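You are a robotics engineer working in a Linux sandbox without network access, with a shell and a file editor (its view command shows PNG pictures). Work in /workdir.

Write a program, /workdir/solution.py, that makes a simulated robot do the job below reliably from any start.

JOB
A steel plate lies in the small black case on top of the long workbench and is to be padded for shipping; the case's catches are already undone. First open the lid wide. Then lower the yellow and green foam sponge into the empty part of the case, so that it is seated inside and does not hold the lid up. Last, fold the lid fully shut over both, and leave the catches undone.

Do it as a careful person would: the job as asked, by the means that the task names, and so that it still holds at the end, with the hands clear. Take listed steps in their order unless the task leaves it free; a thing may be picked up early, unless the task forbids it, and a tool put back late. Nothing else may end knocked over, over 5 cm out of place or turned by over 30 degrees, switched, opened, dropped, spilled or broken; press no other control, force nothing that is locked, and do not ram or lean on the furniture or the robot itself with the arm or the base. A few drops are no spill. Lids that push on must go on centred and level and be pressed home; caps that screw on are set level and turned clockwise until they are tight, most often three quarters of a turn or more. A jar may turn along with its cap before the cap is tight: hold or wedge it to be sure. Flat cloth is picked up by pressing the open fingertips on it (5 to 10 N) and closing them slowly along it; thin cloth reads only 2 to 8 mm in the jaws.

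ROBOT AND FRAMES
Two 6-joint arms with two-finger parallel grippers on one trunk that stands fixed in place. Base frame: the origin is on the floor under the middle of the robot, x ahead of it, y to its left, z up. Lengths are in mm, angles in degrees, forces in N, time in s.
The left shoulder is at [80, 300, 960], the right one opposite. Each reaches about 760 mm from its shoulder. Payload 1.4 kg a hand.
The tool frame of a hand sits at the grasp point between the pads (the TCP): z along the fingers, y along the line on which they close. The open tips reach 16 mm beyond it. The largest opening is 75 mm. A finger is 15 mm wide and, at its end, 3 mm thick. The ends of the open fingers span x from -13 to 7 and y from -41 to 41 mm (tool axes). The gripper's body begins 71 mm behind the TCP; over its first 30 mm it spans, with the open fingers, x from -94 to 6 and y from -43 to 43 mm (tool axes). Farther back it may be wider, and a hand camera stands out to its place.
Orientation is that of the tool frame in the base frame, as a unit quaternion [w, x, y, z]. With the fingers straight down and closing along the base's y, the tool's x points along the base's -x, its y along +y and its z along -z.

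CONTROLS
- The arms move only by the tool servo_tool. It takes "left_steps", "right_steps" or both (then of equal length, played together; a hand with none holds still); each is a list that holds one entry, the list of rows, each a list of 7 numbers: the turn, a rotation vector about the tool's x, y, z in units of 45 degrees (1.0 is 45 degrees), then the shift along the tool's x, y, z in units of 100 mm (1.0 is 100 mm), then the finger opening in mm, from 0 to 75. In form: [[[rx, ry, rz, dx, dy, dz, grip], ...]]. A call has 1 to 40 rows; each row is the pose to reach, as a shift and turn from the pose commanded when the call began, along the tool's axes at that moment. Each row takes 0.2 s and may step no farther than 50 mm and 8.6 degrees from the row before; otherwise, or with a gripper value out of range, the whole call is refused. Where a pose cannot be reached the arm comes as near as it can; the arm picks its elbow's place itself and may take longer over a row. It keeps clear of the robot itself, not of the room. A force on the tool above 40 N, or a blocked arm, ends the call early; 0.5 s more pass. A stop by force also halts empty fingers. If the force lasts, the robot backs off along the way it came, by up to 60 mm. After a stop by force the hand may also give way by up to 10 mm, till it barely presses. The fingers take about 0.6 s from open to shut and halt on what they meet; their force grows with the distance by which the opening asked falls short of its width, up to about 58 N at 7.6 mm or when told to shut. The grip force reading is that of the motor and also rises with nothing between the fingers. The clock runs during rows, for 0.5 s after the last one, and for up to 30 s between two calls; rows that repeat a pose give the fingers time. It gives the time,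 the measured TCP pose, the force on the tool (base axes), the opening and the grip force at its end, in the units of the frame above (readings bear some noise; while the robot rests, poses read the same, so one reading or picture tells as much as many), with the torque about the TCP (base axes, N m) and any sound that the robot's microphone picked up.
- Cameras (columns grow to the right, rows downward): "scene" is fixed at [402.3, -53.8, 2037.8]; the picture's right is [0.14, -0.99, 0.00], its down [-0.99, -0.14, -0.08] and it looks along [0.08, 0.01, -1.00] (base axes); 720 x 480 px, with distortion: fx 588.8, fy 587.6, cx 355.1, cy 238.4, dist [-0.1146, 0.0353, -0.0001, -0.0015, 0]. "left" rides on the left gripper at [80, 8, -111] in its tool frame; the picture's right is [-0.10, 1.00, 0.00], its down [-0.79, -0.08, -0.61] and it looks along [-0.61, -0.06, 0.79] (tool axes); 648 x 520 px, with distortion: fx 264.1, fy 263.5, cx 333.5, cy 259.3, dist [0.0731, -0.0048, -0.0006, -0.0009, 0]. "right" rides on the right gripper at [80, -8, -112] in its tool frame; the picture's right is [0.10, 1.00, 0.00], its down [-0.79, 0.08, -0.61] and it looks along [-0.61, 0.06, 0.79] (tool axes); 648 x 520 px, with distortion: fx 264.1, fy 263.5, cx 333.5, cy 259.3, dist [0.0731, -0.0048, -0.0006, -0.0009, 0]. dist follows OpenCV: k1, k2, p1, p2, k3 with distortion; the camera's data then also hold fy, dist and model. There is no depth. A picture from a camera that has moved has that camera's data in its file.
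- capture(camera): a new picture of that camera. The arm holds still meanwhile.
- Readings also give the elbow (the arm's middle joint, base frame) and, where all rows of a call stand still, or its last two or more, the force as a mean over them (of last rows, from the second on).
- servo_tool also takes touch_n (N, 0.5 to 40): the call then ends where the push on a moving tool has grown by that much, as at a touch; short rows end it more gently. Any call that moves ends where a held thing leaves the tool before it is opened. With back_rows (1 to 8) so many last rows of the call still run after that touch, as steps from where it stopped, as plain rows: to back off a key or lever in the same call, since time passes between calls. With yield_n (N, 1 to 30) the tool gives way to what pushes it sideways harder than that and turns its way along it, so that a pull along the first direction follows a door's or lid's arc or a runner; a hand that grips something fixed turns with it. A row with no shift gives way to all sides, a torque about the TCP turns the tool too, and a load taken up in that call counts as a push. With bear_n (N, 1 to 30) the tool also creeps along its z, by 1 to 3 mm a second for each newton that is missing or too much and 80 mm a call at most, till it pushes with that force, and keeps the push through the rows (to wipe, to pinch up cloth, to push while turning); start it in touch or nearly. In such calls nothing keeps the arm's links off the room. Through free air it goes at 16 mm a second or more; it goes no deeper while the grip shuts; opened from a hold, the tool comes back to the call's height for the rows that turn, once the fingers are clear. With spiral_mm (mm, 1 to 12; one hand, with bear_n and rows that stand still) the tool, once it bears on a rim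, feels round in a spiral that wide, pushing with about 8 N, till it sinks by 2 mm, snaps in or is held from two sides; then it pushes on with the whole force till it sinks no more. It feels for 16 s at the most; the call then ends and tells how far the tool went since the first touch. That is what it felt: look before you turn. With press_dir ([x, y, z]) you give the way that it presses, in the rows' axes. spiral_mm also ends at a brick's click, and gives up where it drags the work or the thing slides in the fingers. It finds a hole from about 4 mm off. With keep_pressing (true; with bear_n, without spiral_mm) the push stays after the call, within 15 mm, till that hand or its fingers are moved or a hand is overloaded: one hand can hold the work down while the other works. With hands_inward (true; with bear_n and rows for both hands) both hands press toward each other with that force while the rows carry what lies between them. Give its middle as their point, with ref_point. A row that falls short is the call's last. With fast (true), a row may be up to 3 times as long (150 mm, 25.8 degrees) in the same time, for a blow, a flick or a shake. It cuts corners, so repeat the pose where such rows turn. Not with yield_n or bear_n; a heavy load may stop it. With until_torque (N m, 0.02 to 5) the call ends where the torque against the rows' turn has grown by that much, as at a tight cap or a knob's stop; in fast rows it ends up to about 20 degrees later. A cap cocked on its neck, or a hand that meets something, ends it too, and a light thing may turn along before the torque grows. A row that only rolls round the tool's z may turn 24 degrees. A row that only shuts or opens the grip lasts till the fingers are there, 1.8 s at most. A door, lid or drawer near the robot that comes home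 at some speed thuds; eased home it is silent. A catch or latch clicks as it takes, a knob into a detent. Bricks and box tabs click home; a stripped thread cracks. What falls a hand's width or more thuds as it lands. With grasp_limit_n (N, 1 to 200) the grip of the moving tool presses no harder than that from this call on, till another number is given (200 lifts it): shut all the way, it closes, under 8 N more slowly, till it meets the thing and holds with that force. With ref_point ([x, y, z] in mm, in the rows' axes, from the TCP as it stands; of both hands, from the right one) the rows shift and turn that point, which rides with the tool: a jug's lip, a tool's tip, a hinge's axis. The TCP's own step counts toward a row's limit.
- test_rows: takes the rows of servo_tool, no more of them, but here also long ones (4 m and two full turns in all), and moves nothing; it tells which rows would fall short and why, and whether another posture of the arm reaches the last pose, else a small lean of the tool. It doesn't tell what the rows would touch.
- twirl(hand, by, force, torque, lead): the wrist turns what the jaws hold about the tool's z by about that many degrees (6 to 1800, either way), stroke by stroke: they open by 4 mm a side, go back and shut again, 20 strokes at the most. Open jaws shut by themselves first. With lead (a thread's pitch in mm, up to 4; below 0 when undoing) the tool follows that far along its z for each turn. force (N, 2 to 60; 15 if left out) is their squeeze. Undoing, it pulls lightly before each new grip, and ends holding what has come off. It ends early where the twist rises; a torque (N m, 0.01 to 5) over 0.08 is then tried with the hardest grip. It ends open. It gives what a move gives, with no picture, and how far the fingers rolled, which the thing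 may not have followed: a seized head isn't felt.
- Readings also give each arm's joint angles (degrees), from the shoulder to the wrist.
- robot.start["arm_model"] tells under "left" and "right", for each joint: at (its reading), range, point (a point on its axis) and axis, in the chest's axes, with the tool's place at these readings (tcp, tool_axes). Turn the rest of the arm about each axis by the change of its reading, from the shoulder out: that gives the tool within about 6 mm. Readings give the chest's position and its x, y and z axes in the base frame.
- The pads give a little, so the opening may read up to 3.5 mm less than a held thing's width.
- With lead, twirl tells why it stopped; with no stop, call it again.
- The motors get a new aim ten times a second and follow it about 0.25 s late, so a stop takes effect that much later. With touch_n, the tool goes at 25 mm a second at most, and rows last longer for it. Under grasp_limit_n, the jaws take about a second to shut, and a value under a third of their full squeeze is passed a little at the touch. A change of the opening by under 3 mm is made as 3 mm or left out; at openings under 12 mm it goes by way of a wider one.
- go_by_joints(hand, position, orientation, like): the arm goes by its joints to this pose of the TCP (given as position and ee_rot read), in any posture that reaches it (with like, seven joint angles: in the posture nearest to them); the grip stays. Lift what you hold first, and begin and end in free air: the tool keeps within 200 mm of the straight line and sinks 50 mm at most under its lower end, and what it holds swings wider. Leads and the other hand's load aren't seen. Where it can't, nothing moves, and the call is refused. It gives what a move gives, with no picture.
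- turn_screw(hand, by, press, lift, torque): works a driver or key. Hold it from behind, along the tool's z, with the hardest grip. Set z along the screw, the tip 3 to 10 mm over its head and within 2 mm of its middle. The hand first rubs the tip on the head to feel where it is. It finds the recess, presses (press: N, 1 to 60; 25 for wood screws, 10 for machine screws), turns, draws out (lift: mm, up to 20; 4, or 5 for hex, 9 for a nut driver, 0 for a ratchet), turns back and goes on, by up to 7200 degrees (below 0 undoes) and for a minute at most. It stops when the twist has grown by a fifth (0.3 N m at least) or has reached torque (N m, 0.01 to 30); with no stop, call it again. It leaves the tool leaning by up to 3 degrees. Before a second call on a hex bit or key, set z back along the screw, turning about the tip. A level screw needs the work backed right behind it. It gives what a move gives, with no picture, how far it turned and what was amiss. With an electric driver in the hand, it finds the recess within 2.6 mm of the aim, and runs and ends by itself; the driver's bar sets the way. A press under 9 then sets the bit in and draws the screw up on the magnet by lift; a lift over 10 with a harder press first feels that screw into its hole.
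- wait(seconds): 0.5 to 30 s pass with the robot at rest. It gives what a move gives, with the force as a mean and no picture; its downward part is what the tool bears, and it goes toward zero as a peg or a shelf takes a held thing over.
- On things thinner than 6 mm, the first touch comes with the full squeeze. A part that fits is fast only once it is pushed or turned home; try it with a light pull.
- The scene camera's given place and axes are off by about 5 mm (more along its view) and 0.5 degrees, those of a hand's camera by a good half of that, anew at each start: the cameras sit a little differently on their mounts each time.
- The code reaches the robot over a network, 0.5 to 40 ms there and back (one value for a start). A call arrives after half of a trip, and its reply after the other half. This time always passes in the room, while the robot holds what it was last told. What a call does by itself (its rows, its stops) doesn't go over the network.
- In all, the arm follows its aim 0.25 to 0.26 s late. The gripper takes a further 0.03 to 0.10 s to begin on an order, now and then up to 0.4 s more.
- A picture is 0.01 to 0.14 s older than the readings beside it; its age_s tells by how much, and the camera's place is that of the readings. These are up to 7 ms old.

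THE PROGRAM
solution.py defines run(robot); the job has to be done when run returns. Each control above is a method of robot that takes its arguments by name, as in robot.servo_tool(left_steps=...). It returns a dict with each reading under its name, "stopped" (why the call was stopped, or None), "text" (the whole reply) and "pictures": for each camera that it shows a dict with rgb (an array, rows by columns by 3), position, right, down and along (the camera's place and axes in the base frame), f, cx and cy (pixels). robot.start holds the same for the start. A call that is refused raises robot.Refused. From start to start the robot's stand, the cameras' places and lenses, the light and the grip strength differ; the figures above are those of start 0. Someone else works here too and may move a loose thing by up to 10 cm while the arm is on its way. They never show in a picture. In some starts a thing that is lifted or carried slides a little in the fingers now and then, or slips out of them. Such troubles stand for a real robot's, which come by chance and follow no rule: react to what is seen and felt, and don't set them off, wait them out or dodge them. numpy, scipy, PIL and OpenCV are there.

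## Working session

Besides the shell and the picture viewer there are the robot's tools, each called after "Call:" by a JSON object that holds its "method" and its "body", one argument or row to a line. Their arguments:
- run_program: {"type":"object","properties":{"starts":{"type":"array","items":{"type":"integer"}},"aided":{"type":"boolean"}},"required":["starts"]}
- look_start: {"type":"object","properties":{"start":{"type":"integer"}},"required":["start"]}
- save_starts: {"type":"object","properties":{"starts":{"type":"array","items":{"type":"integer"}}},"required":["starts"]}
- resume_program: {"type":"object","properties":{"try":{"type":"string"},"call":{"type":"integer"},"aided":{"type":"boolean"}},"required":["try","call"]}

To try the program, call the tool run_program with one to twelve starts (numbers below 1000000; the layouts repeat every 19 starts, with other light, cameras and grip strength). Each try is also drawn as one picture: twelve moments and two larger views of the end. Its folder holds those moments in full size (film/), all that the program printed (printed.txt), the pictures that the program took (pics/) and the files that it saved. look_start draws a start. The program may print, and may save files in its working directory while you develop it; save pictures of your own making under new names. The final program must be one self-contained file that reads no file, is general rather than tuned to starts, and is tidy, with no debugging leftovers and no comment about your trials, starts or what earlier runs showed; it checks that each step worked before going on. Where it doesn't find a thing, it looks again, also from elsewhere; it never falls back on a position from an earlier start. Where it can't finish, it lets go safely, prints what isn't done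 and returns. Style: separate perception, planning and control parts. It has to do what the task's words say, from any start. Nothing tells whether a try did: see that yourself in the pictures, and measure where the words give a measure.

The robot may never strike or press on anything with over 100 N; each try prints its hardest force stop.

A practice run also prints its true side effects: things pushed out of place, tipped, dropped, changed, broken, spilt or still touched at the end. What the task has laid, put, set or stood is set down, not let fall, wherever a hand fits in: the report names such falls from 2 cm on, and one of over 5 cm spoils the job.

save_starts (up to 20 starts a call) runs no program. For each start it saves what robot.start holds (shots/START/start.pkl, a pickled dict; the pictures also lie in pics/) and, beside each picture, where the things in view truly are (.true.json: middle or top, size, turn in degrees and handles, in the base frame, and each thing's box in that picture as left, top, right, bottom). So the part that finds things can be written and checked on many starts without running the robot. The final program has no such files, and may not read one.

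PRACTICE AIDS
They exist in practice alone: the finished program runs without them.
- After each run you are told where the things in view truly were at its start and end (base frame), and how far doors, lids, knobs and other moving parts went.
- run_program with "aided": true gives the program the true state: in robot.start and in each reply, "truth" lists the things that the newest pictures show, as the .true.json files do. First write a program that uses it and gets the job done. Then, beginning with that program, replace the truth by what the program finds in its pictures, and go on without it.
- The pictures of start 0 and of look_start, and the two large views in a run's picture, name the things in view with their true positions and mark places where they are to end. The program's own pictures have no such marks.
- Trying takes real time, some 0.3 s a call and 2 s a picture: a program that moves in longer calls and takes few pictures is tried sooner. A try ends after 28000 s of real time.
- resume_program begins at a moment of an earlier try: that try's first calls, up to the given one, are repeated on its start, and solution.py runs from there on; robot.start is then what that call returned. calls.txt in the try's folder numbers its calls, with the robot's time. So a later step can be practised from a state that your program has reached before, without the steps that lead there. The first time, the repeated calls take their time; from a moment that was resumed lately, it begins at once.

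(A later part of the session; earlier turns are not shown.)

```bash
cd /workdir; cat dev/b_percep.py
```

```text
# ======================================================================================
# Perception
# ======================================================================================

Scene = namedtuple("Scene", "case is_open span sponge")  # span: the empty part of the case, along its hinge
CaseFit = namedtuple("CaseFit", "case lid_angle matched")


class View:
    """A picture with its camera, and the hands that may stand in the way."""

    def __init__(self, picture, hands=(), offset=0, fixed=True):
        self.rgb, self.hands = picture["rgb"], hands
        self.height_doubt, self.slant_doubt = (1.0, 0.01) if fixed else (20.0, 4.0)
        axes = np.transpose([picture["right"], picture["down"], picture["along"]])
        self.pose = frame(Rotation.from_matrix(axes).as_matrix(), picture["position"] + offset)
        self.eye = self.pose[:3, 3]
        self.focal = np.array([picture["f"], picture.get("fy", picture["f"])])
        self.centre = np.array([picture["cx"], picture["cy"]])
        self.distortion = np.array(picture.get("dist", np.zeros(5)), float)
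        self.tones = cv2.GaussianBlur(np.log(self.rgb.astype(np.float32) + 12), (0, 0), 0.7)

    def project(self, points):
        local = apply(inverse(self.pose), points)
        x, y = np.moveaxis(local[..., :2] / np.maximum(local[..., 2:], 1e-3), -1, 0)
        k1, k2, p1, p2, k3 = self.distortion
        r2 = np.minimum(x * x + y * y, 4.0)
        gain = 1 + r2 * (k1 + r2 * (k2 + r2 * k3))
        return self.centre + self.focal * np.stack([x * gain + 2 * p1 * x * y + p2 * (r2 + 2 * x * x),
                                                    y * gain + 2 * p2 * x * y + p1 * (r2 + 2 * y * y)], -1)

    def ray(self, pixel):
        matrix = np.array([[self.focal[0], 0, self.centre[0]], [0, self.focal[1], self.centre[1]], [0, 0, 1]])
        x, y = cv2.undistortPoints(np.array([[pixel]], float), matrix, self.distortion)[0, 0]
        return self.pose[:3, :3] @ unit((x, y, 1))

    def draw(self, solid, pose):
        mask = np.zeros(self.rgb.shape[:2], np.uint8)
        corners = np.clip(self.project(apply(pose, solid.corners)), -3000, 3000)
        return cv2.fillConvexPoly(mask, cv2.convexHull(np.int32(corners.round())), 1) > 0

    def shows(self, points):
        """For each point, whether it lies in the picture and clear of the hands."""
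        pixels = self.project(points)
        seen = ((pixels > 6) & (pixels < np.array(self.rgb.shape[1::-1]) - 7)).all(-1)
        for solid, pose in self.hands:
            seen &= ~solid.covers(pose, self.eye, points, 2.5)
        return seen

    @staticmethod
    def sample(image, pixels):
        pixels = np.clip(pixels, -1e4, 1e4).astype(np.float32)
        return cv2.remap(image, pixels[..., 0], pixels[..., 1], cv2.INTER_LINEAR, borderMode=cv2.BORDER_REPLICATE)


def dark_edges(view, pixels):
    """How much each place on these outward lines looks like the end of something black."""
    tones = view.sample(view.tones, pixels)
    change = tones[:, 6:] - tones[:, :-6]
    brighter = change.mean(2)
    return np.maximum(brighter, 0) + norm(change - brighter[..., None], axis=2) * (brighter > -0.15)


def silhouette(view, parts, others):
    """The visible outline of the parts: its points, their outward directions and the part of each."""
    found = []
    for index, (solid, pose) in enumerate(parts):
        points, normals = solid.outline(pose, view.eye, 5 / view.focal[0])
        seen = view.shows(points)
        for other, place in parts[:index] + parts[index + 1:]:
            seen &= ~other.covers(place, view.eye, points + 1.5 * normals)
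        for other, place in others:
            seen &= ~other.covers(place, view.eye, points, 1.5)
        found.append((points[seen], normals[seen], np.full(seen.sum(), index)))
    return [np.concatenate(column) for column in zip(*found)]


def fit_outline(view, model, doubts, edges, reach):
    """Adjusts the numbers that model(numbers) -> (parts, things in the way) takes till its outline lies on the edges.

    doubts are their expected sizes, reach is the first search distance in pixels.
    Returns the numbers and the share of the outline that was matched.
    """
    doubts = np.array(doubts, float)
    numbers, matched = np.zeros(len(doubts)), 0.0
    for reach in np.geomspace(reach, 2, 8).round():
        parts, others = model(numbers)
        points, normals, owners = silhouette(view, parts, others)
        if len(points) < 12:
            return numbers, 0.0
        pixels = view.project(points)
        outward = view.project(points + 0.5 * normals) - pixels
        outward /= norm(outward, axis=1, keepdims=True) + 1e-9
        offsets = np.arange(-reach - 1.5, reach + 1.6, 0.5)
        strengths = edges(view, pixels[:, None] + offsets[:, None] * outward[:, None])
        offsets = offsets[3:-3]
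        best = np.argmax(np.minimum(strengths, 0.7 + 0.2 * strengths) * np.exp(-0.3 * (offsets / reach) ** 2), 1)
        misses, strength = offsets[best], strengths[np.arange(len(best)), best]

        jacobian = np.zeros((len(points), len(numbers)))
        for column, nudge in enumerate(0.1 * np.eye(len(numbers))):
            for index, ((_, before), (_, after)) in enumerate(zip(parts, model(numbers + nudge)[0])):
                own = owners == index
                moved = view.project(apply(after @ inverse(before), points[own])) - pixels[own]
                jacobian[own, column] = (moved * outward[own]).sum(1) / 0.1

        step = np.zeros(len(numbers))
        for scale in np.geomspace(reach, max(0.8, reach / 8), 8):
            weights = (np.clip(strength / 0.4, 0, 1) / (1 + ((misses - jacobian @ step) / scale) ** 2)) ** 2
            weights /= 4 * max(1, scale) ** 2
            step = np.linalg.solve(jacobian.T @ (jacobian * weights[:, None]) + np.diag(doubts ** -2),
                                   jacobian.T @ (weights * misses) - numbers / doubts ** 2)
        numbers = numbers + step
        matched = np.mean((abs(misses - jacobian @ step) < 1.5) & (strength > 0.2))
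    return numbers, matched


def nudged(pose, numbers, pivot):
    """The pose shifted by the first three numbers and turned about pivot by the next three."""
    return shift(*(pivot + numbers[:3])) @ turn(numbers[3:6], 1) @ shift(*-pivot) @ pose


def fit_case(view, guess, lid_angle, pivot, doubts, reach, others=()):
    """Fits the case; doubts are those of its shift, of its turn about pivot and of the lid's angle."""
    def model(numbers):
        pose = nudged(guess, numbers, pivot)
        return case_parts(pose, lid_angle + numbers[6]), [(fitting, pose) for fitting in FITTINGS] + list(others)

    numbers, matched = fit_outline(view, model, doubts, dark_edges, reach)
    return CaseFit(nudged(guess, numbers, pivot), lid_angle + numbers[6], matched)


def first_good(fits):
    """The first fit of the case that matches well, else the best if that is passable, else None."""
    best = None
    for fit in fits:
        if fit.matched > 0.88:
            return fit
        if fit.matched > (best.matched if best else 0.65):
            best = fit
    return best


def track_case(view, guess, lid_angles, hand, lid_doubt, others=()):
    """The case as a hand's camera shows it from close by, with the lid near one of the given angles, or None."""
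    def fits():
        fine = (5, 5, 5, 1.5, 1.5, 1.5, lid_doubt)
        for angle in lid_angles:
            yield fit_case(view, guess, angle, hand, fine, 16, others)
        for offset, angle in product(np.vstack([np.zeros(3), np.eye(3), -np.eye(3)]), lid_angles):
            rough = fit_case(view, shift(*16 * offset) @ guess, angle, hand, (18, 18, 12, 4, 4, 4, 0.01), 55, others)
            yield fit_case(view, rough.case, angle, hand, fine, 10, others)

    return first_good(fits())


def fit_mount(picture, pose, opening):
    """How far a hand's camera sits from its given place (tool axes), judged by the fingers that it shows."""
    offset, matched = fit_outline(View(picture), lambda numbers: hand_parts(pose @ shift(*-numbers), opening),
                                  (3.5, 3.5, 3.5), dark_edges, 20)
    return offset, matched


def top_view(view, image, pose, xs, ys):
    """The image resampled on a grid in the x-y plane of pose; rows go with y."""
    return view.sample(image, view.project(apply(pose, np.dstack(np.broadcast_arrays(xs, ys[:, None], 0.0)))))


def dark_rectangles(view):
    """Poses on the bench at which something dark of the case's size may lie; the likeliest first."""
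    pitch = 5.0
    xs, ys = np.arange(100, 1000, pitch), np.arange(-700, 700, pitch)
    bench = top_view(view, view.tones.mean(2), shift(0, 0, RIM_HEIGHT - 8), xs, ys)
    grid = np.dstack(np.broadcast_arrays(*np.ogrid[-230:231:pitch, -230:231:pitch][::-1], 0.0))
    yaws, scores = range(0, 180, 6), []
    for yaw in yaws:
        local = apply(turn(Z, -yaw), grid)[..., :2]
        beyond = abs(local) - (HALF_WIDTH, DEPTH / 2)
        contrasts = []
        for axis, sign in ((0, -1), (0, 1), (1, -1), (1, 1)):
            band = (beyond[..., 1 - axis] < -10) & (sign * local[..., axis] > 0) & (abs(beyond[..., axis]) < 36)
            outer, inner = band & (beyond[..., axis] > 6), band & (beyond[..., axis] < 0)
            contrasts.append(cv2.filter2D(bench, -1, np.float32(outer / outer.sum() - inner / inner.sum())))
        scores.append(np.min(contrasts, 0) + np.mean(contrasts, 0))
    scores = np.array(scores)
    for _ in range(4):
        layer, row, column = np.unravel_index(scores.argmax(), scores.shape)
        yield shift(xs[column], ys[row], RIM_HEIGHT) @ turn(Z, yaws[layer])
        scores[:, np.hypot(xs - xs[column], ys[:, None] - ys[row]) < 80] = -np.inf


def fit_standing_case(view, guess, lid_angle):
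    """Fits the case, standing level on the bench near guess, to a picture from above."""
    doubts = (15, 15, view.height_doubt, view.slant_doubt, view.slant_doubt, 5, 0.01)
    return fit_case(view, guess, lid_angle, apply(guess, (0, DEPTH / 2, 0)), doubts, 14)


def find_case(view):
    """The shut case in a picture from above, or None."""
    def handle_tone(case):
        strip = top_view(view, view.tones.mean(2), case @ shift(0, 0, -14), np.arange(-45, 46, 5), np.arange(238, 264, 2))
        return strip.mean(1).min()

    for middle in dark_rectangles(view):
        fit = first_good(fit_standing_case(view, middle @ turn(Z, flip) @ shift(0, -DEPTH / 2, 0), 0.0) for flip in (0, 180))
        if fit:
            return fit._replace(case=min(fit.case, fit.case @ shift(0, DEPTH, 0) @ turn(Z, 180), key=handle_tone))
    return None


def follow_case(view, last):
    """The case, shut or wide open, at or near where it was last seen, or None."""
    return first_good(max((fit_standing_case(view, shift(x, y, 0) @ last, angle) for angle in (0.0, LID_WIDE_OPEN)),
                          key=lambda fit: fit.matched)
                      for x, y in sorted(product(range(-105, 106, 35), repeat=2), key=norm))


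def empty_span(view, case):
    """From where to where along the hinge the open case shows its black floor rather than the plate, or None."""
    xs = np.arange(WALL - HALF_WIDTH, HALF_WIDTH - WALL + 1, 2)
    floor = top_view(view, view.tones.mean(2), case @ shift(0, 0, -21), xs, np.arange(50, 180, 4))
    profile = np.median(floor, 0)
    steps = [(profile[i:i + 45].mean() - profile[i - 45:i].mean(), i) for i in range(45, len(xs) - 45)]
    rise, edge = max(steps, key=lambda step: abs(step[0]))
    if abs(rise) < 0.15:
        return None
    return (xs[0], xs[edge]) if rise > 0 else (xs[edge], xs[-1])


def sponge_colour(view):
    """A map that is 0.5 to 1.5 on the sponge's green and yellow and about 0 on wood, steel, plastic and shadow."""
    excess = np.log(cv2.GaussianBlur(view.rgb.astype(np.float32), (0, 0), 0.8) + 25) @ np.float32([-2, 4, -2])
    return excess - np.median(excess[::4, ::4])


def fit_sponge(view, guess, doubts, reach):
    """The sponge's pose and the share of its outline that was matched."""
    colour, drawn = sponge_colour(view), view.draw(SPONGE, guess)
    if not drawn.any():
        return guess, 0.0
    colour = np.clip(colour / max(0.6, np.percentile(colour[drawn], 30)), 0, 1)

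    def edges(_, pixels):
        level = view.sample(colour, pixels)
        return np.maximum(level[:, :-6] - level[:, 6:], 0)

    def model(numbers):
        return [(SPONGE, nudged(guess, numbers, guess[:3, 3]))], []

    numbers, matched = fit_outline(view, model, doubts, edges, reach)
    return nudged(guess, numbers, guess[:3, 3]), matched


def sponge_patches(view):
    """The masks of the patches that have the sponge's colour."""
    count, labels, stats, _ = cv2.connectedComponentsWithStats(np.uint8(sponge_colour(view) > 0.4))
    return [labels == index for index in range(1, count) if stats[index, cv2.CC_STAT_AREA] > 250]


def centroid(mask):
    return np.argwhere(mask).mean(0)[::-1]


def cover_patch(view, patch, attitude, heights):
    """The sponge in this attitude, set so that it covers the patch, its middle within heights; and their overlap."""
    pixel = middle = centroid(patch)
    distance = view.focal[0] * np.sqrt(4 * SPONGE_HALF[0] * SPONGE_HALF[1] / patch.sum())
    for _ in range(4):
        ray = view.ray(pixel)
        distance = np.clip(distance, *sorted((np.array(heights) - view.eye[2]) / min(ray[2], -0.01)))
        pose = shift(*view.eye + distance * ray) @ attitude
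        drawn = view.draw(SPONGE, pose)
        if distance < 70 or not drawn.any():
            return pose, 0.0
        pixel = pixel + middle - centroid(drawn)
        distance *= np.sqrt(drawn.sum() / patch.sum())
    return pose, (drawn & patch).sum() / (drawn | patch).sum()


def find_sponge(view, near, within, heights, doubts):
    """The pose of the sponge, its middle within these heights and not far from near, or None."""
    guesses = [cover_patch(view, patch, turn(Z, yaw), heights)
               for patch in sponge_patches(view) for yaw in range(0, 180, 15)]
    guesses = sorted((guess for guess in guesses if guess[1] > 0.5 and norm(guess[0][:2, 3] - near[:2]) < within),
                     key=lambda guess: -guess[1])
    sponge, matched = max((fit_sponge(view, pose, doubts, reach) for pose, _ in guesses[:4] for reach in (6, 18)),
                          key=lambda fit: fit[1], default=(None, 0))
    return sponge if matched > 0.75 else None


def read_scene(view, last_case):
    """What a picture from above shows of the job, or None if something is missing from it."""
    fit = (last_case is not None and follow_case(view, last_case)) or find_case(view)
    if not fit:
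        return None
    if fit.lid_angle < LID_WIDE_OPEN / 2:
        return Scene(fit.case, False, None, None)
    height = fit.case[2, 3] - INNER_HEIGHT + SPONGE_HALF[2]
    sponge = find_sponge(view, apply(fit.case, (0, DEPTH, 0)), 450, height + view.height_doubt * np.array([-1, 1]),
                         (10, 10, view.height_doubt, view.slant_doubt, view.slant_doubt, 10))
    span = empty_span(view, fit.case)
    return None if sponge is None or span is None else Scene(fit.case, True, span, sponge)


def held_patch(view, sponge):
    """The pixel in the middle of the squeezed sponge that the hand holds at about this pose, or None."""
    drawn = view.draw(SPONGE, sponge)
    patches = [patch for patch in sponge_patches(view) if (patch & drawn).sum() > 0.1 * drawn.sum()]
    return centroid(np.any(patches, 0)) if patches else None
```

```bash
cd /workdir; cat dev/c_plan.py dev/c_chain.py dev/d_ctrl.py
```

```text
# ======================================================================================
# Planning
# ======================================================================================

PARKED = {"left": shift(270, 400, 1015) @ aim(0, 15), "right": shift(270, -400, 1015) @ aim(0, 15)}
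LOOKOUTS = {"left": shift(370, 130, 1115) @ aim(-30, 28), "right": shift(370, -130, 1115) @ aim(30, 28)}

HOOK_OPENING = 50.0
HOOK_TIP = np.array([0.0, HOOK_OPENING / 2, TIP_REACH])  # the leading edge of the lower fingertip
FORK_WIDE, FORK_NARROW, FORK_DEPTH, FORK_RADIUS = 58.0, 31.0, 35.0, 185.0
CARRY_HEIGHT, CARRY_PITCH = INNER_HEIGHT + 14, 8.0  # over the bed; raising the far end spares the arm's reach

Transfer = namedtuple("Transfer", "sponge grip bed")  # grip: the tool in the sponge's frame; bed: in the case's frame


def hook_pose(case, y, z, lid_angle=0.0):
    """The left hand, one finger over the other, with the lower tip at (0, y, z) of the lid."""
    return frame(case[:3, :3], apply(case @ turn(X, lid_angle), (0, y, z))) @ aim(-90, 55, -90) @ shift(*-HOOK_TIP)


def fork_pose(case, lid_angle, depth, z=LID_THICKNESS / 2 + 1):
    """The right hand with a finger on either face of the lid, the tips this deep in from its near side."""
    tips = case @ turn(X, lid_angle) @ shift(depth - HALF_WIDTH, FORK_RADIUS, z)
    return tips @ aim(0, 84, -90) @ shift(0, 0, -TIP_REACH)


def fork_arc(case, start, end):
    return [fork_pose(case, angle, FORK_DEPTH) for angle in np.linspace(start, end, int(abs(end - start) / 2) + 2)[1:]]


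def hover(grasp, back, up):
    return shift(*unit(grasp[:3, 2] * (1, 1, 0)) * -back + Z * up) @ grasp


def clearance(tool, scene):
    """How far the open left hand at this pose stays off the bench, the open case and the plate."""
    fingers, rest = hand_parts(tool, FULL_OPENING)
    points = np.vstack([apply(pose, part.wires()) for part, pose in fingers + rest + [(HAND_CAMERA, tool)]])
    filled = (scene.span[1], HALF_WIDTH) if sum(scene.span) < 0 else (-HALF_WIDTH, scene.span[0])
    plate = box(filled, (0, DEPTH), (-BASE_HEIGHT, PLATE_THICKNESS - INNER_HEIGHT))
    return min(points[:, 2].min() - scene.case[2, 3] + BASE_HEIGHT,
               LID.gap(scene.case @ turn(X, LID_WIDE_OPEN), points),
               *(solid.gap(scene.case, points) for solid in WALLS + FITTINGS + [HANDLE, plate]))


def plan_transfer(chain, scene):
    """The grip and the bed that leave the left arm the most room, in reach and in clearance."""
    def comfort(tool):
        return min(chain.ease(raised(tool, 35)) / 45, clearance(tool, scene) / 10, 1)

    beds = [shift(np.mean(scene.span), 143, SPONGE_HALF[2] - INNER_HEIGHT) @ turn(Z, yaw) for yaw in (-82, -92, -72, -104)]
    sponge = scene.sponge
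    if sponge[:3, 0] @ (sponge[:3, 3] - chain.points[0]) < 0:
        sponge = sponge @ turn(Z, 180)
    plans = []
    for tilt in (35, 40, 44, 48, 30, 25):
        grip = shift(-20, 0, 11.5) @ aim(0, tilt)
        at_bed, bed = max(((comfort(scene.case @ bed @ grip), bed) for bed in beds), key=lambda pair: pair[0])
        plans.append((min(at_bed, comfort(sponge @ grip)), Transfer(sponge, grip, bed)))
    room, transfer = max(plans, key=lambda plan: plan[0])
    return transfer if room > -0.5 else None


def is_seated(scene):
    """Whether the sponge's outline lies wholly over the empty part of the floor."""
    corners = apply(inverse(scene.case) @ scene.sponge, SPONGE.corners)[:, :2]
    return bool((corners > (scene.span[0] - 4, WALL - 4)).all() and (corners < (scene.span[1] + 4, DEPTH - WALL + 4)).all())


class Chain:
    """Kinematics and springiness of one arm."""

    STIFFNESS = np.radians([80.0, 80.0, 80.0, 10.0, 10.0, 10.0])  # N m per degree

    def __init__(self, model, chest):
        self.used = [i for i, axis in enumerate(model["axis"]) if norm(axis) > 0.5]
        self.home = np.array(model["at"])[self.used]
        self.limits = np.array(model["range"])[self.used]
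        self.points = apply(chest, np.array(model["point"])[self.used])
        self.axes = np.array([chest[:3, :3] @ unit(model["axis"][i]) for i in self.used])
        self.tool = chest @ frame(Rotation.from_matrix(np.transpose(model["tool_axes"])).as_matrix(), model["tcp"])

    def forward(self, joints):
        """The tool's pose, and a point and the direction of each joint's axis."""
        pose, points, axes = np.eye(4), [], []
        for point, axis, angle in zip(self.points, self.axes, joints - self.home):
            points.append(apply(pose, point))
            axes.append(pose[:3, :3] @ axis)
            step = turn(axis, angle)
            step[:3, 3] = point - step[:3, :3] @ point
            pose = pose @ step
        return pose @ self.tool, np.array(points), np.array(axes)

    def solve(self, target, joints):
        """The joint angles that come nearest to target, and by how much they miss it."""
        for _ in range(60):
            pose, points, axes = self.forward(joints)
            miss = np.r_[target[:3, 3] - pose[:3, 3], 200 * np.radians(turn_vector(target @ inverse(pose)))]
            if norm(miss) < 0.05:
                break
            jacobian = np.vstack([np.cross(axes, pose[:3, 3] - points).T, 200 * axes.T])
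            step = np.degrees(jacobian.T @ np.linalg.solve(jacobian @ jacobian.T + 25 * np.eye(6), miss))
            joints = np.clip(joints + step * min(1, 15 / max(abs(step).max(), 1e-9)), *self.limits.T)
        return joints, norm(miss)

    def ease(self, target):
        """How many degrees the joints stay from their limits at target; below 0 if it is out of reach."""
        start = self.home.copy()
        start[:4] = self.home[0] - heading(target[:3, 3] - self.points[0]) + heading(self.tool[:3, 3] - self.points[0]), 35, 90, 30
        joints, miss = self.solve(target, start)
        return -miss if miss > 0.5 else min((joints - self.limits[:, 0]).min(), (self.limits[:, 1] - joints).min())

    def levers(self, joints, point):
        """The torque on each joint for each newton at a point of the tool."""
        pose, points, axes = self.forward(joints)
        return np.cross(axes, apply(pose, point) - points) / 1000

    def pushing(self, pose, force, point, joints):
        """The pose to command so that the soft arm, held at pose, pushes with force at point."""
        joints, _ = self.solve(pose, joints)
        return self.forward(joints + self.levers(joints, point) @ force / self.STIFFNESS)[0]


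# ======================================================================================
# Control
# ======================================================================================


class Trouble(Exception):
    """A step did not work."""


def expect(condition, complaint):
    if not condition:
        raise Trouble(complaint)


class Rig:
    """The robot with its newest readings."""

    def __init__(self, robot):
        self.robot = robot
        self.readings = dict(robot.start)
        self.arms = {side: Arm(self, side) for side in ("left", "right")}

    def call(self, name, **arguments):
        try:
            reply = getattr(self.robot, name)(**arguments)
        except self.robot.Refused as refusal:
            raise Trouble(f"{name} was refused: {refusal}") from refusal
        self.readings.update(reply)
        return reply

    def view(self, camera):
        picture = self.call("capture", camera=camera)["pictures"][camera]
        hands = [part for arm in self.arms.values() for group in hand_parts(arm.pose, arm.opening) for part in group]
        if camera not in self.arms:
            return View(picture, hands)
        return View(picture, hands, self.arms[camera].camera_offset(picture), fixed=False)


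class Arm:
    """One arm. It keeps track of the pose last commanded, since rows are counted from there."""

    def __init__(self, rig, side):
        self.rig, self.side = rig, side
        chest = frame(np.transpose(rig.readings["chest axes"]), rig.readings["chest position"])
        self.chain = Chain(rig.readings["arm_model"][side], chest)
        self.command, self.grip = self.pose, min(self.opening, FULL_OPENING)
        self.mount, self.mount_matched = np.zeros(3), 0.5

    def reading(self, name):
        return self.rig.readings[f"{self.side}_{name}"]

    @property
    def pose(self):
        w, x, y, z = self.reading("ee_rot")
        return frame(Rotation.from_quat([x, y, z, w]).as_matrix(), self.reading("position"))

    @property
    def opening(self):
        return self.reading("grip_width")

    def camera_offset(self, picture):
        """What to add to the given place of this hand's camera; it is measured till a picture shows the fingers well."""
        if self.mount_matched < 0.88:
            mount, matched = fit_mount(picture, self.pose, self.opening)
            if matched > self.mount_matched:
                self.mount, self.mount_matched = mount, matched
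        return self.pose[:3, :3] @ self.mount

    def move(self, *waypoints, grip=None, step=25.0, swing=6.0, rest=0, **options):
        """Goes through the waypoints in rows of at most step mm and swing degrees, then rests for some rows."""
        poses, last = [], self.command
        for pose in waypoints:
            way = inverse(last) @ pose
            count = int(max(norm(way[:3, 3]) / step, norm(turn_vector(way)) / swing)) + 1
            poses += [blend(last, pose, (i + 1) / count) for i in range(count)]
            last = pose
        poses += [last] * rest
        self.grip = self.grip if grip is None else float(grip)
        for first in range(0, len(poses), 40):
            batch = poses[first:first + 40]
            ways = [inverse(self.command) @ pose for pose in batch]
            rows = [np.r_[turn_vector(way) / 45, way[:3, 3] / 100, self.grip].tolist() for way in ways]
            reply = self.rig.call("servo_tool", **{f"{self.side}_steps": [rows]}, **options)
            cut_short = reply["stopped"] or any("out of reach" in name for name in reply)
            self.command = self.pose if cut_short else batch[-1]
            expect(not reply["stopped"], f"the {self.side} hand was stopped: {reply['stopped']}")
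            expect(norm(self.command[:3, 3] - batch[-1][:3, 3]) < 20, f"the {self.side} hand can't reach its goal")

    def set_grip(self, opening, rest=1, **options):
        self.move(grip=opening, rest=rest, **options)

    def glide(self, target, step=6.0, within=2.0, tries=4):
        """Goes to a pose nearby and takes out what the soft joints leave of the way."""
        for share in [1.0] + [0.8] * (tries - 1):
            miss = target[:3, 3] - self.pose[:3, 3]
            if share < 1 and norm(miss) < within:
                break
            self.move(frame(target[:3, :3], self.command[:3, 3] + share * miss), step=step, rest=1)

    def pushing(self, pose, force, point):
        return self.chain.pushing(pose, force, point, np.array(self.reading("joint angles"))[self.chain.used])

    def park(self):
        """Backs out along the fingers, rises and goes to its place beside the work, open; each as far as it can."""
        parked = PARKED[self.side]
        if norm(self.command[:3, 3] - parked[:3, 3]) > 30:
            with suppress(Trouble):
                self.move(self.command @ shift(0, 0, -60), step=10)
            with suppress(Trouble):
                self.move(raised(self.command, max(0, parked[2, 3] - self.command[2, 3])), step=15)
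            with suppress(Trouble):
                self.move(parked, grip=FULL_OPENING)
```

```bash
cd /workdir; cat dev/e_job.py; cat dev/z_dbg.py; cat dev/mkd.sh dev/sum.sh
```

```text
# ======================================================================================
# The job
# ======================================================================================


class Job:
    """The steps of the job. Each hand's readings are off in their own way, so each goes by its own camera."""

    def __init__(self, robot):
        self.rig = Rig(robot)
        self.left, self.right = self.rig.arms["left"], self.rig.arms["right"]
        self.case = None
        self.lid_open = self.seated = self.done = False
        self.prisings = 0

    def advance(self):
        """Looks at how things stand and takes the step that is due."""
        scene = self.survey()
        self.case, self.lid_open = scene.case, scene.is_open
        if scene.is_open:
            self.seated = is_seated(scene)
        if not self.seated and not scene.is_open:
            self.open_lid()
        elif not self.seated:
            self.bed_sponge(scene)
        else:
            if scene.is_open:
                self.shut_lid()
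            self.confirm_shut()

    def unfinished(self):
        return ", ".join(step for step, done in (("opening the lid", self.lid_open or self.seated),
                                                 ("seating the sponge", self.seated),
                                                 ("shutting the lid", self.done)) if not done)

    # ---- Looking ----

    def prepare(self):
        for arm in (self.left, self.right):
            arm.camera_offset(self.rig.robot.start["pictures"][arm.side])
        self.clear_hands()
        for arm in (self.left, self.right):
            self.rig.view(arm.side)

    def survey(self):
        """The scene from the fixed camera or, failing that, from a hand held high."""
        scene = read_scene(self.rig.view("scene"), self.case)
        for arm in (self.left, self.right):
            if scene is None:
                self.clear_hands()
                arm.move(LOOKOUTS[arm.side])
                scene = read_scene(self.rig.view("scene"), self.case) or read_scene(self.rig.view(arm.side), self.case)
                arm.move(PARKED[arm.side])
        expect(scene, "the case, the plate or the sponge is not to be seen")
        return scene

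    def sight_case(self, arm, guess, *lid_angles, lid_doubt=0.01, others=()):
        """The case and its lid's angle as this hand's camera shows them."""
        fit = track_case(self.rig.view(arm.side), guess, lid_angles, arm.pose[:3, 3], lid_doubt, others)
        expect(fit, f"the {arm.side} hand doesn't see the case where it should be")
        return fit.case, fit.lid_angle

    def sight_from_side(self):
        """Brings the right hand beside the lowered lid; returns the case and the lid's angle as seen from there."""
        beside = fork_pose(self.case, 15, -50)
        if norm(self.right.command[:3, 3] - beside[:3, 3]) > 80:
            self.right.move(self.case @ shift(-250, 150, 110) @ aim(0, 80, -90), grip=FORK_WIDE)
        self.right.move(beside, grip=FORK_WIDE, step=15)
        return self.sight_case(self.right, self.case, 0, 8, lid_doubt=4)

    def clear_hands(self):
        self.left.park()
        self.right.park()

    # ---- The lid ----

    def prise_lid(self):
        """Slides a left fingertip up the front wall till it catches the lid's edge, and lifts that a little."""
        left = self.left
        start = (-8, -14, -4)[self.prisings % 3]
        self.prisings += 1
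        left.move(self.case @ shift(0, 285, 80) @ aim(-90, 45), grip=HOOK_OPENING)
        case, _ = self.sight_case(left, self.case, 0)
        left.move(hook_pose(case, 255, 70), hook_pose(case, 235, 25), step=15)
        case, _ = self.sight_case(left, case, 0)
        left.move(hook_pose(case, 229, start + 12), step=6)
        left.glide(hook_pose(case, 226, start))

        def pressed(y, z, angle, inward, upward):
            force = (case @ turn(X, angle))[:3, :3] @ (0, -inward, upward)
            return left.pushing(hook_pose(case, y, z, angle), force, HOOK_TIP)

        left.move(pressed(DEPTH, start, 0, 2, 0), pressed(DEPTH, start, 0, 4, 0), step=3)
        left.move(*[pressed(DEPTH, z, 0, 4, 1.5) for z in np.arange(start, 8, 2)], step=3)
        left.move(*[pressed(DEPTH - 3, 0, angle, 4, 2) for angle in range(2, 16)], step=5)
        _, y, z = apply(inverse(case) @ left.pose, HOOK_TIP)
        return case, heading((y, z))

    def fork_lid(self, case, angle):
        """Slides the right hand's fingers over the side of the raised lid, loosely; returns the case and the lid's angle."""
        right = self.right
        for depth in (-12, FORK_DEPTH):
            case, angle = self.sight_case(right, case, angle, 0, lid_doubt=5)
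            expect(angle > 10, "the lid is not raised")
            right.glide(fork_pose(case, angle, depth), within=3)
        right.set_grip(FORK_NARROW)
        return case, angle

    def swing_lid(self, case, start, ends):
        """Carries the forked lid along its arc, checking at each of the ends that it has come along."""
        right = self.right
        for end in ends:
            right.move(*fork_arc(case, start, end), step=10)
            fit = track_case(self.rig.view("right"), case, (end, 0, LID_WIDE_OPEN), right.pose[:3, 3], 5)
            if fit:
                expect(abs(fit.lid_angle - end) < 12, "the lid has left the fingers")
                case = fit.case
            start = end
        return case

    def open_lid(self):
        left, right = self.left, self.right
        case, _ = self.sight_from_side()
        hooked_case, angle = self.prise_lid()
        case, angle = self.fork_lid(case, angle)
        left.move(hook_pose(hooked_case, 240, 50), hook_pose(hooked_case, 290, 80), step=10)
        left.move(PARKED["left"], grip=FULL_OPENING)
        case = self.swing_lid(case, angle, (50, 85))
        right.move(*fork_arc(case, 85, LID_WIDE_OPEN + 1), step=5)
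        right.set_grip(FORK_WIDE)
        right.move(fork_pose(case, LID_WIDE_OPEN, -55), step=10)

    def shut_lid(self):
        right = self.right
        right.move(fork_pose(self.case, LID_WIDE_OPEN, -55), grip=FORK_WIDE)
        case, angle = self.fork_lid(self.case, LID_WIDE_OPEN)
        case = self.swing_lid(case, angle, (75, 45, 14))
        on_rim = FORK_NARROW / 2
        right.glide(fork_pose(case, 4, 16, on_rim), step=4, tries=1)
        right.glide(fork_pose(case, 0, 14, on_rim), step=2, tries=2)
        right.move(shift(*case[:3, :3] @ (-24, 0, 0)) @ right.command, step=2)
        right.move(fork_pose(case, 10, -50), step=10, grip=FORK_WIDE)

    def confirm_shut(self):
        """Measures the gap under the lid from the side, and clears the hands."""
        _, angle = self.sight_from_side()
        self.seated = angle < 2.5
        expect(self.seated, "something holds the lid up")
        self.clear_hands()
        self.done = True

    # ---- The sponge ----

    def bed_sponge(self, scene):
        left = self.left
        transfer = self.reach_sponge(scene)
        left.set_grip(0, rest=5, grasp_limit_n=10)
        taken_from = left.command
        try:
            self.lay_sponge(transfer)
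        except Trouble:
            if left.opening > 12:
                left.move(raised(left.command, 15), raised(taken_from, CARRY_HEIGHT + 15), taken_from, step=12)
            raise
        finally:
            left.set_grip(FULL_OPENING, rest=2)
        left.move(hover(left.command, 15, 30), hover(left.command, 50, 60), step=8)
        left.move(hover(left.command, 100, 20), PARKED["left"])

    def reach_sponge(self, scene):
        """Sets the open left hand round the sponge, looking again on the way, since it may be moved meanwhile."""
        left = self.left
        for _ in range(3):
            transfer = plan_transfer(left.chain, scene)
            expect(transfer, "the sponge lies where the hand can't take it")
            left.move(hover(transfer.sponge @ transfer.grip, 60, 70), grip=FULL_OPENING)
            middle = transfer.sponge[:3, 3]
            sponge = find_sponge(self.rig.view("left"), middle, 160, middle[2] + np.array([-35, 50]), (15, 15, 15, 4, 4, 10))
            expect(sponge is not None, "the sponge is no longer where it was")
            if sponge[:3, 0] @ transfer.sponge[:3, 0] < 0:
                sponge = sponge @ turn(Z, 180)
            change = inverse(transfer.sponge) @ sponge
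            if norm(change[:2, 3]) < 30 and norm(turn_vector(change)) < 15:
                break
            scene = scene._replace(sponge=sponge)
        for back, up, tries in ((15, 36, 1), (6, 23, 1), (2, 11, 1), (0, 0, 2)):
            left.glide(hover(sponge @ transfer.grip, back, up), within=3, tries=tries)
            sponge, matched = fit_sponge(self.rig.view("left"), sponge, (8, 8, 6, 2, 2, 4), 20)
            expect(matched > 0.6, "the sponge has moved under the hand")
        return transfer._replace(sponge=sponge, grip=inverse(sponge) @ left.pose)

    def lay_sponge(self, transfer):
        """Carries the held sponge low over the front wall and lowers it onto its bed."""
        left = self.left
        held = inverse(transfer.grip)

        def sight_held():
            view = self.rig.view("left")
            pixel = held_patch(view, left.pose @ held)
            expect(pixel is not None and left.opening > 12, "the sponge is not in the hand")
            return view, left.pose[:3, :3].T @ view.ray(pixel) * norm((left.pose @ held)[:3, 3] - view.eye)

        def carrying(case, place, up, pitch=CARRY_PITCH, slid=np.zeros(3)):
            return case @ raised(place, up) @ turn(Y, -pitch) @ transfer.grip @ shift(*-slid)

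        _, gripped = sight_held()
        outside = frame(transfer.bed[:3, :3], (-20, 335, transfer.bed[2, 3]))
        start = carrying(self.case, outside, CARRY_HEIGHT + 10)
        left.move(raised(left.command, max(25, start[2, 3] - left.command[2, 3])), step=8)
        left.move(start, step=12, swing=4)
        view, seen = sight_held()
        case, _ = self.sight_case(left, self.case, LID_WIDE_OPEN, others=[(SPONGE, left.pose @ held)])
        left.glide(carrying(case, shift(0, -10, 0) @ outside, CARRY_HEIGHT, slid=seen - gripped), within=3)
        left.glide(carrying(case, shift(0, -160, 0) @ outside, CARRY_HEIGHT, slid=seen - gripped), step=10, tries=1)
        left.glide(carrying(case, transfer.bed, CARRY_HEIGHT, slid=seen - gripped), step=10, within=3)
        view, seen = sight_held()
        left.glide(carrying(case, transfer.bed, 20, CARRY_PITCH / 2, seen - gripped), step=6, tries=1)
        left.glide(carrying(case, transfer.bed, -5, 0, seen - gripped), step=4, tries=1)


def run(robot):
    job = Job(robot)
    job.prepare()
    for _ in range(14):
        try:
            job.advance()
        except Trouble as trouble:
            print(f"Starting the step over: {trouble}.")
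            job.clear_hands()
        if job.done:
            return
    job.clear_hands()
    print(f"Not done: {job.unfinished()}.")


import pickle, builtins
np.set_printoptions(precision=1, suppress=True, linewidth=170)
_log = open('log.txt', 'w', buffering=1)
def log(*a): builtins.print(*a, file=_log)
def print(*a): log('!!', *a); builtins.print(*a)
def _things(reply):
    t = reply.get('truth') or []
    return t.get('things', t) if isinstance(t, dict) else t
def _truth(reply):
    o = ''
    for x in _things(reply):
        if x['name'] == 'small socket case lid': o += f" lid={x['now']}"
        if x['name'] == 'small socket case' and 'centre' in x: o += f" case={x['centre']},{x['yaw']}"
        if x['name'] == 'sponge' and 'centre' in x:
            c = np.array(x['corners']); a = c[1] + c[2] - c[0] - c[3]; b = c[2] + c[3] - c[0] - c[1]
            o += f" sp={x['centre']},y{heading(a):.0f},p{np.degrees(np.arcsin(unit(a)[2])):.0f},r{np.degrees(np.arcsin(unit(b)[2])):.0f}"
    return o.replace('.0', '').replace(', ', ',')
def true_case(start):
    T = {x['name']: x for x in _things(start) if 'centre' in x}
    lid = T['small socket case lid']
    return shift(*lid['pivot']) @ turn(Z, heading(lid['axis'])), T
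_call = Rig.call; _n = [0]; _state = {}
def call(self, name, **a):
    r = _call(self, name, **a); _n[0] += 1; self.last = r
    if r.get('stopped'): log('!! STOPPED', r['stopped'])
    for k in r:
        if 'reach' in k or k == 'heard': log('!!', f'#{_n[0]}', k, r[k])
    if name == 'capture':
        pickle.dump(dict(self.readings), open(f'snap{_n[0]:03d}_{a["camera"]}.pkl', 'wb'))
    else:
        _state[round(self.readings['t'], 1)] = None
    return r
Rig.call = call
_move = Arm.move
def move(self, *w, **k):
    try: _move(self, *w, **k)
    finally:
        e = self.pose @ inverse(self.command)
        log(f"#{_n[0]} t{self.rig.readings['t']:.1f} {self.side[0]} {self.pose[:3, 3].round().astype(int)} e{(self.pose[:3, 3] - self.command[:3, 3]).round().astype(int)} {norm(turn_vector(e)):.1f} g{self.opening}/{self.reading('finger_force')} el{self.reading('joint angles')[3]:.0f}" + _truth(self.rig.last))
        _state[round(self.rig.readings['t'], 1)] = {a.side: (a.command, a.grip, a.mount, a.mount_matched) for a in self.rig.arms.values()}
        pickle.dump(_state, open('state.pkl', 'wb'))
Arm.move = move
def resume(rig, run):
    S = pickle.load(open(f'/workdir/runs/{run}/state.pkl', 'rb'))
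    t = max(k for k in S if k <= rig.readings['t'] + .06 and S[k])
    for a in rig.arms.values(): a.command, a.grip, a.mount, a.mount_matched = S[t][a.side]
    _state.update({k: v for k, v in S.items() if k <= t})

def _wrap(name, show):
    f = globals()[name]
    def g(*a, **k):
        r = f(*a, **k); log('   ', name, 'None' if r is None else show(r, *a)); return r
    globals()[name] = g
_wrap('fit_mount', lambda r, *a: f'{r[0]} {r[1]:.2f}')
_wrap('track_case', lambda r, v, G, ang, piv, *a: f'{apply(r[0] @ inverse(G), piv) - piv} {turn_vector(r[0] @ inverse(G))} ang {r[1]:.1f} m {r[2]:.2f} tcp {apply(inverse(r[0]), piv)}')
_wrap('follow_case', lambda r, *a: f'{r[0][:3, 3]} {heading(r[0][:3, 0]):.1f} ang {r[1]:.0f} m {r[2]:.2f}')
_wrap('find_case', lambda r, *a: f'{r[0][:3, 3]} {heading(r[0][:3, 0]):.1f} ang {r[1]:.0f} m {r[2]:.2f}')
_wrap('fit_sponge', lambda r, v, G, *a: f'{r[0][:3, 3]} d{r[0][:3, 3] - G[:3, 3]} rot {turn_vector(r[0])} m {r[1]:.2f}')
_wrap('empty_span', lambda r, *a: np.array(r))
_wrap('held_patch', lambda r, *a: r)
_wrap('is_seated', lambda r, s: f'{r} {apply(inverse(s.case), s.sponge[:3, 3])}')
_wrap('plan_transfer', lambda r, *a: f'grip {r.grip[:3, 3]} tilt {np.degrees(np.arccos(-r.grip[2, 2])):.0f} bed {r.bed[:3, 3]} {heading(r.bed[:3, 0]):.0f}')
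#!/bin/bash
cd /workdir/dev; ./mk.sh a_geom.py b_shapes.py b_percep.py c_plan.py c_chain.py d_ctrl.py e_job.py "$@"
#!/bin/bash
# usage: sum.sh RUN  : events and weakest matches of each start
for d in /workdir/runs/$1_start*; do echo "== $(basename $d) minm $(grep -E 'track_case|follow_case|find_case' $d/log.txt | grep -oE ' m [0-9.]+' | cut -c4- | sort -n | head -3 | tr '\n' ' ') $(grep is_seated $d/log.txt | tail -1) held $(grep held_patch $d/log.txt | cut -c15- | tr -d '\n')"; grep -E '!!|None$' $d/log.txt | cut -c1-${2:-170} | uniq | head -${3:-8}; done
```

```bash
cd /workdir; ls runs | tail -30; cut -c1-200 runs/018_start9/log.txt | head -90
```

```text
003_start0
004_start0
005_start0
006_start0
007_start0
008_start0
009_start0
010_start0
011_start0
012_start0
013_start0
014_start1
015_start2
015_start3
015_start4
016_start1
017_start3
017_start4
017_start5
017_start6
017_start7
017_start8
018_start10
018_start11
018_start12
018_start13
018_start14
018_start15
018_start6
018_start9
    fit_mount [-2.9 -1.7 -1.1] 0.91
    fit_mount [-4.2  0.6  3. ] 0.70
#1 t2.1 l [305 301 941] e[ 0  0 -4] 0.8 g74.9/0.0 el108 lid=-0 sp=[470,140,936],y0,p0,r0 case=[571,-53,939],-152
#2 t3.7 l [ 306  301 1013] e[ 0  0 -2] 0.4 g74.9/0.1 el93 lid=-0 sp=[470,140,936],y0,p0,r0 case=[571,-53,939],-152
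#3 t5.3 l [ 270  401 1016] e[0 1 1] 0.7 g74.9/0.1 el106 lid=-0 sp=[470,140,936],y0,p0,r0 case=[571,-53,939],-152
#4 t7.2 r [ 304 -300  941] e[-2  0 -3] 0.7 g74.9/0.0 el109 lid=-0 sp=[470,140,936],y0,p0,r0 case=[571,-53,939],-152
#5 t8.7 r [ 307 -300 1014] e[1 0 0] 0.2 g74.9/0.0 el92 lid=-0 sp=[470,140,936],y0,p0,r0 case=[571,-53,939],-152
#6 t10.2 r [ 272 -403 1015] e[ 2 -3  0] 0.6 g74.9/0.1 el106 lid=-0 sp=[470,140,936],y0,p0,r0
    fit_mount [-4.5  0.7  2.9] 0.98
    find_case [207.8 233.  958. ] 89.9 ang 0 m 0.67
!! #10 right hand out of reach, approached as far as the arm can row 13 (row 13: the arm would meet the robot's body; short by 4.0 mm and 1.0 degrees)
#10 t14.2 r [ 175 -232 1037] e[0 0 0] 0.0 g58.1/0.0 el134 lid=-0 sp=[470,140,936],y0,p0,r0 case=[571,-53,939],-152
!! Starting the step over: the right hand can't reach its goal.
!! #11 right hand out of reach, approached as far as the arm can row 1 (row 1: the arm would meet the robot's body; short by 9.0 mm and 0.0 degrees)
#11 t15.0 r [ 175 -232 1036] e[0 0 0] 0.0 g58.1/0.1 el134 lid=-0 sp=[470,140,936],y0,p0,r0 case=[571,-53,939],-152
#12 t15.7 r [ 175 -232 1036] e[0 0 0] 0.1 g58.1/0.0 el134 lid=-0 sp=[470,140,936],y0,p0,r0 case=[571,-53,939],-152
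#13 t18.8 r [ 272 -401 1014] e[ 2 -1 -1] 0.9 g74.9/0.0 el107 lid=-0 sp=[470,140,936],y0,p0,r0
    follow_case [207.6 233.  958. ] 89.8 ang 0 m 0.66
!! #15 right hand out of reach, approached as far as the arm can row 14 (row 14: the arm would meet the robot's body; short by 12.0 mm and 6.0 degrees)
#15 t28.9 r [ 175 -226 1038] e[0 0 0] 0.0 g58.1/0.0 el135 lid=-0 sp=[470,140,936],y0,p0,r0 case=[571,-53,939],-152
!! Starting the step over: the right hand can't reach its goal.
!! #16 right hand out of reach, approached as far as the arm can row 1 (row 1: the arm would meet the robot's body; short by 10.0 mm and 0.0 degrees)
#16 t29.6 r [ 175 -226 1038] e[0 0 0] 0.0 g58.1/0.1 el135 lid=-0 sp=[470,140,936],y0,p0,r0 case=[571,-53,939],-152
#17 t30.3 r [ 175 -226 1038] e[0 0 0] 0.1 g58.1/0.0 el135 lid=-0 sp=[470,140,936],y0,p0,r0 case=[571,-53,939],-152
#18 t33.5 r [ 268 -399 1016] e[-2  1  1] 0.9 g74.9/0.1 el107 lid=-0 sp=[470,140,936],y0,p0,r0
    follow_case None
    find_case [ 635.  -174.5  958.4] 27.9 ang 0 m 0.98
#20 t47.6 r [ 343 -161 1074] e[-1 -2  5] 1.2 g58.1/0.1 el156 lid=-0 sp=[470,140,936],y0,p0,r0 case=[571,-53,939],-152
#21 t49.2 r [ 364 -122 1025] e[ 2 -2  6] 0.8 g58.1/0.2 el162 lid=-0 sp=[470,140,936],y0,p0,r0 case=[571,-53,939],-152
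    track_case [-2.7  0.3  2.2] [ 1.4  1.6 -0.4] ang -0.4 m 0.96 tcp [-212.6  170.8   64.5]
#23 t53.0 l [ 501   80 1038] e[-1  3  0] 0.7 g49.9/0.1 el68 lid=-0 sp=[470,140,936],y0,p0,r0 case=[571,-53,939],-152
    track_case [-1.2  3.9 -3.3] [0.8 1.6 1.5] ang -0.0 m 0.96 tcp [ -0.1 283.7  83.2]
#25 t57.7 l [ 522   40 1018] e[-3  3  9] 1.2 g49.9/0.0 el80 lid=-0 sp=[470,140,936],y0,p0,r0 case=[571,-53,939],-152
    track_case [ 1.8 -2.9  1.6] [-0.9  0.3  0.2] ang 0.0 m 0.94 tcp [ -1.4 240.9  62.3]
#27 t59.2 l [529  32 996] e[0 3 7] 0.7 g49.9/0.2 el81 lid=-0 sp=[470,140,936],y0,p0,r0 case=[571,-53,939],-152
#28 t60.7 l [530  24 978] e[0 1 8] 0.9 g49.9/0.0 el83 lid=-0 sp=[470,140,936],y0,p0,r0 case=[571,-53,939],-152
#29 t61.6 l [530  25 977] e[1 0 8] 0.8 g49.9/0.0 el84 lid=-0 sp=[470,140,936],y0,p0,r0 case=[571,-53,939],-152
#30 t63.9 l [534  20 982] e[-3 10 -5] 2.4 g50.2/0.9 el81 lid=-0 sp=[470,140,936],y0,p0,r0 case=[571,-53,939],-152
#31 t66.7 l [535  20 993] e[ -3  11 -20] 4.3 g50.2/1.3 el79 lid=1.2 sp=[470,140,936],y0,p0,r0 case=[571,-53,939],-152
#32 t70.3 l [ 541   10 1051] e[-3 10 -6] 3.0 g50.2/1.6 el64 lid=16.9 sp=[470,140,936],y0,p0,r0 case=[571,-53,939],-152
    track_case [ 1.2  3.1 -1.7] [ 0.5 -0.2 -0.2] ang 16.2 m 0.98 tcp [-215.1  168.8   64.2]
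#34 t72.6 r [ 393 -103 1020] e[ 0 -4  0] 0.7 g58.1/0.1 el156 lid=16.9 sp=[470,140,936],y0,p0,r0 case=[571,-53,939],-152
#35 t73.5 r [ 395 -101 1025] e[ 0 -3  2] 0.6 g58.1/0.1 el155 lid=16.9 sp=[470,140,936],y0,p0,r0 case=[571,-53,939],-152
    track_case [ 1.1  2.2 -1.4] [-0.1 -0.1 -0.4] ang 16.7 m 0.98 tcp [-179.9  172.5   68. ]
#37 t76.2 r [ 437  -79 1023] e[-1 -4  2] 0.9 g58.1/0.0 el145 lid=16.9 sp=[470,140,936],y0,p0,r0 case=[571,-53,939],-152
#38 t77.1 r [ 437  -78 1022] e[-1 -4  1] 0.9 g31.0/0.1 el145 lid=16.9 sp=[470,140,936],y0,p0,r0 case=[571,-53,939],-152
#39 t79.8 l [ 506   80 1062] e[ 5 -2 -3] 0.4 g49.9/0.2 el77 lid=15.8 sp=[470,140,936],y0,p0,r0 case=[571,-53,939],-152
#40 t83.5 l [ 271  397 1015] e[ 1 -3  0] 0.6 g74.9/0.1 el106 lid=15.7 sp=[470,140,936],y0,p0,r0 case=[571,-53,939],-152
#41 t87.4 r [ 468 -136 1096] e[-2  2 -9] 1.7 g31.2/0.9 el132 lid=47.9 sp=[470,140,936],y0,p0,r0 case=[571,-53,939],-152
    track_case [-0.5  0.9  0.3] [-0.  -0.8  0.4] ang 47.7 m 0.95 tcp [-131.5  109.7  141.6]
#43 t91.7 r [ 514 -235 1136] e[-4 -3 -1] 0.7 g31.0/0.3 el119 lid=85.6 sp=[470,140,936],y0,p0,r0 case=[571,-53,939],-152
    track_case [0.3 2.1 0. ] [ 0.5  0.1 -0.2] ang 84.9 m 0.97 tcp [-137.2    0.4  184.6]
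#45 t96.5 r [ 543 -287 1126] e[-5  3  3] 0.6 g31.2/0.6 el114 lid=105 sp=[470,140,936],y0,p0,r0 case=[571,-53,939],-152
#46 t97.5 r [ 545 -291 1125] e[-4 -1  2] 0.4 g58.1/0.1 el114 lid=105 sp=[470,140,936],y0,p0,r0 case=[571,-53,939],-152
#47 t100.0 r [ 468 -332 1124] e[ 1 -4  0] 1.0 g58.1/0.1 el127 lid=105 sp=[470,140,936],y0,p0,r0 case=[571,-53,939],-152
    follow_case [ 637.4 -175.5  958.3] 27.9 ang 105 m 0.92
    fit_sponge [474.6 134.3 942.3] d[ 0.5  0.9 -0. ] rot [0.  0.  0.2] m 1.00
    fit_sponge [474.6 134.1 942.4] d[0.5 0.7 0. ] rot [ 0.  -0.   0.8] m 1.00
    fit_sponge [474.6 134.2 942.3] d[0.  0.9 0. ] rot [0.  0.  1.5] m 1.00
    fit_sponge [474.6 134.2 942.3] d[-0.   0.9  0. ] rot [0.  0.  1.3] m 1.00
    fit_sponge [474.4 134.  942.4] d[0.1 0.8 0. ] rot [ -0.   -0.  178.7] m 1.00
    fit_sponge [474.4 134.1 942.4] d[0.1 0.9 0. ] rot [ -0.   -0.  178.7] m 1.00
    fit_sponge [472.  133.  942.3] d[-2.6 -0.5  0. ] rot [ 0.   0.  26.4] m 0.41
    fit_sponge [472.9 130.5 942.3] d[-1.7 -3.  -0. ] rot [ 0.  -0.  27.4] m 0.38
    empty_span [-145.    9.]
    is_seated False [  1.2 349.9 -16. ]
    plan_transfer grip [-20.    0.   11.5] tilt 44 bed [-68. 143. -17.] -82
#49 t104.1 l [ 390  137 1020] e[-5  3 -3] 0.6 g74.9/0.1 el107 lid=105 sp=[470,140,936],y0,p0,r0 case=[571,-53,939],-152
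    fit_sponge [469.5 142.3 939.8] d[-3.7  1.2  2.1] rot [-0.7  1.3  1.5] m 0.85
    fit_sponge [469.5 142.3 939.8] d[-3.6  1.3  2.1] rot [-0.7  1.3  1.6] m 0.86
    fit_sponge [470.4 142.  939.3] d[-6.1 -2.6  4.7] rot [-0.3  0.9  3. ] m 0.90
    fit_sponge [470.4 141.9 939.3] d[-6.2 -2.7  4.7] rot [-0.3  0.9  3. ] m 0.93
    fit_sponge [469.6 142.  939.7] d[-5.8  5.2  4.3] rot [  -1.9   -1.5 -179.1] m 0.86
    fit_sponge [469.7 142.  939.6] d[-5.7  5.2  4.2] rot [  -1.9   -1.4 -179.1] m 0.86
    fit_sponge [482.6 149.1 932.9] d[0.5 4.2 3.2] rot [ 0.7 -0.1 25.6] m 0.36
    fit_sponge [482.9 149.1 932.8] d[0.8 4.2 3.1] rot [ 0.8 -0.1 25.2] m 0.34
#51 t107.5 l [438 138 991] e[-2  1  1] 0.2 g74.9/0.1 el104 lid=105 sp=[470,140,936],y0,p0,r0 case=[571,-53,939],-152
    fit_sponge [472.5 141.  937.4] d[ 2.1 -1.  -1.9] rot [-0.4  0.6  2.9] m 0.87
#53 t109.0 l [448 138 978] e[ 0 -1  6] 0.5 g74.9/0.1 el106 lid=105 sp=[470,140,936],y0,p0,r0 case=[571,-53,939],-152
    fit_sponge [473.3 140.3 936.6] d[ 0.8 -0.7 -0.7] rot [-0.5  0.3  3. ] m 0.84
#55 t110.6 l [451 140 958] e[-1 -1  5] 0.5 g74.9/0.0 el109 lid=105 sp=[470,140,936],y0,p0,r0 case=[571,-53,939],-152
    fit_sponge [470.3 139.7 937.8] d[-3.  -0.6  1.2] rot [-0.8  1.2  2.4] m 0.85
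#57 t111.8 l [452 138 952] e[ 0 -1  7] 0.9 g74.9/0.0 el110 lid=105 sp=[470,140,936],y0,p0,r0 case=[571,-53,939],-152
    fit_sponge [468.5 140.  938. ] d[-1.8  0.3  0.2] rot [-0.7  1.8  2. ] m 0.96
#59 t116.5 l [454 138 951] e[ 2 -2  6] 1.1 g36.0/7.7 el110 lid=105 sp=[472,139,937],y0,p6,r-11 case=[571,-53,939],-152
    held_patch [332.8 204.9]
#61 t118.9 l [ 451  138 1002] e[ 0 -2 -7] 0.8 g35.8/6.0 el98 lid=105 sp=[470,140,984],y1,p4,r-10 case=[571,-53,939],-152
#62 t122.4 l [ 447  126 1008] e[-3  0 -1] 0.4 g35.8/5.7 el108 lid=105 sp=[459,107,997],y35,p2,r-9 case=[571,-53,939],-152
    held_patch [330.8 201.8]
    track_case [-2.3  5.7 -3.6] [0.2 1.7 2.5] ang 105.0 m 0.93 tcp [-27.8 349.3  52.8]
```

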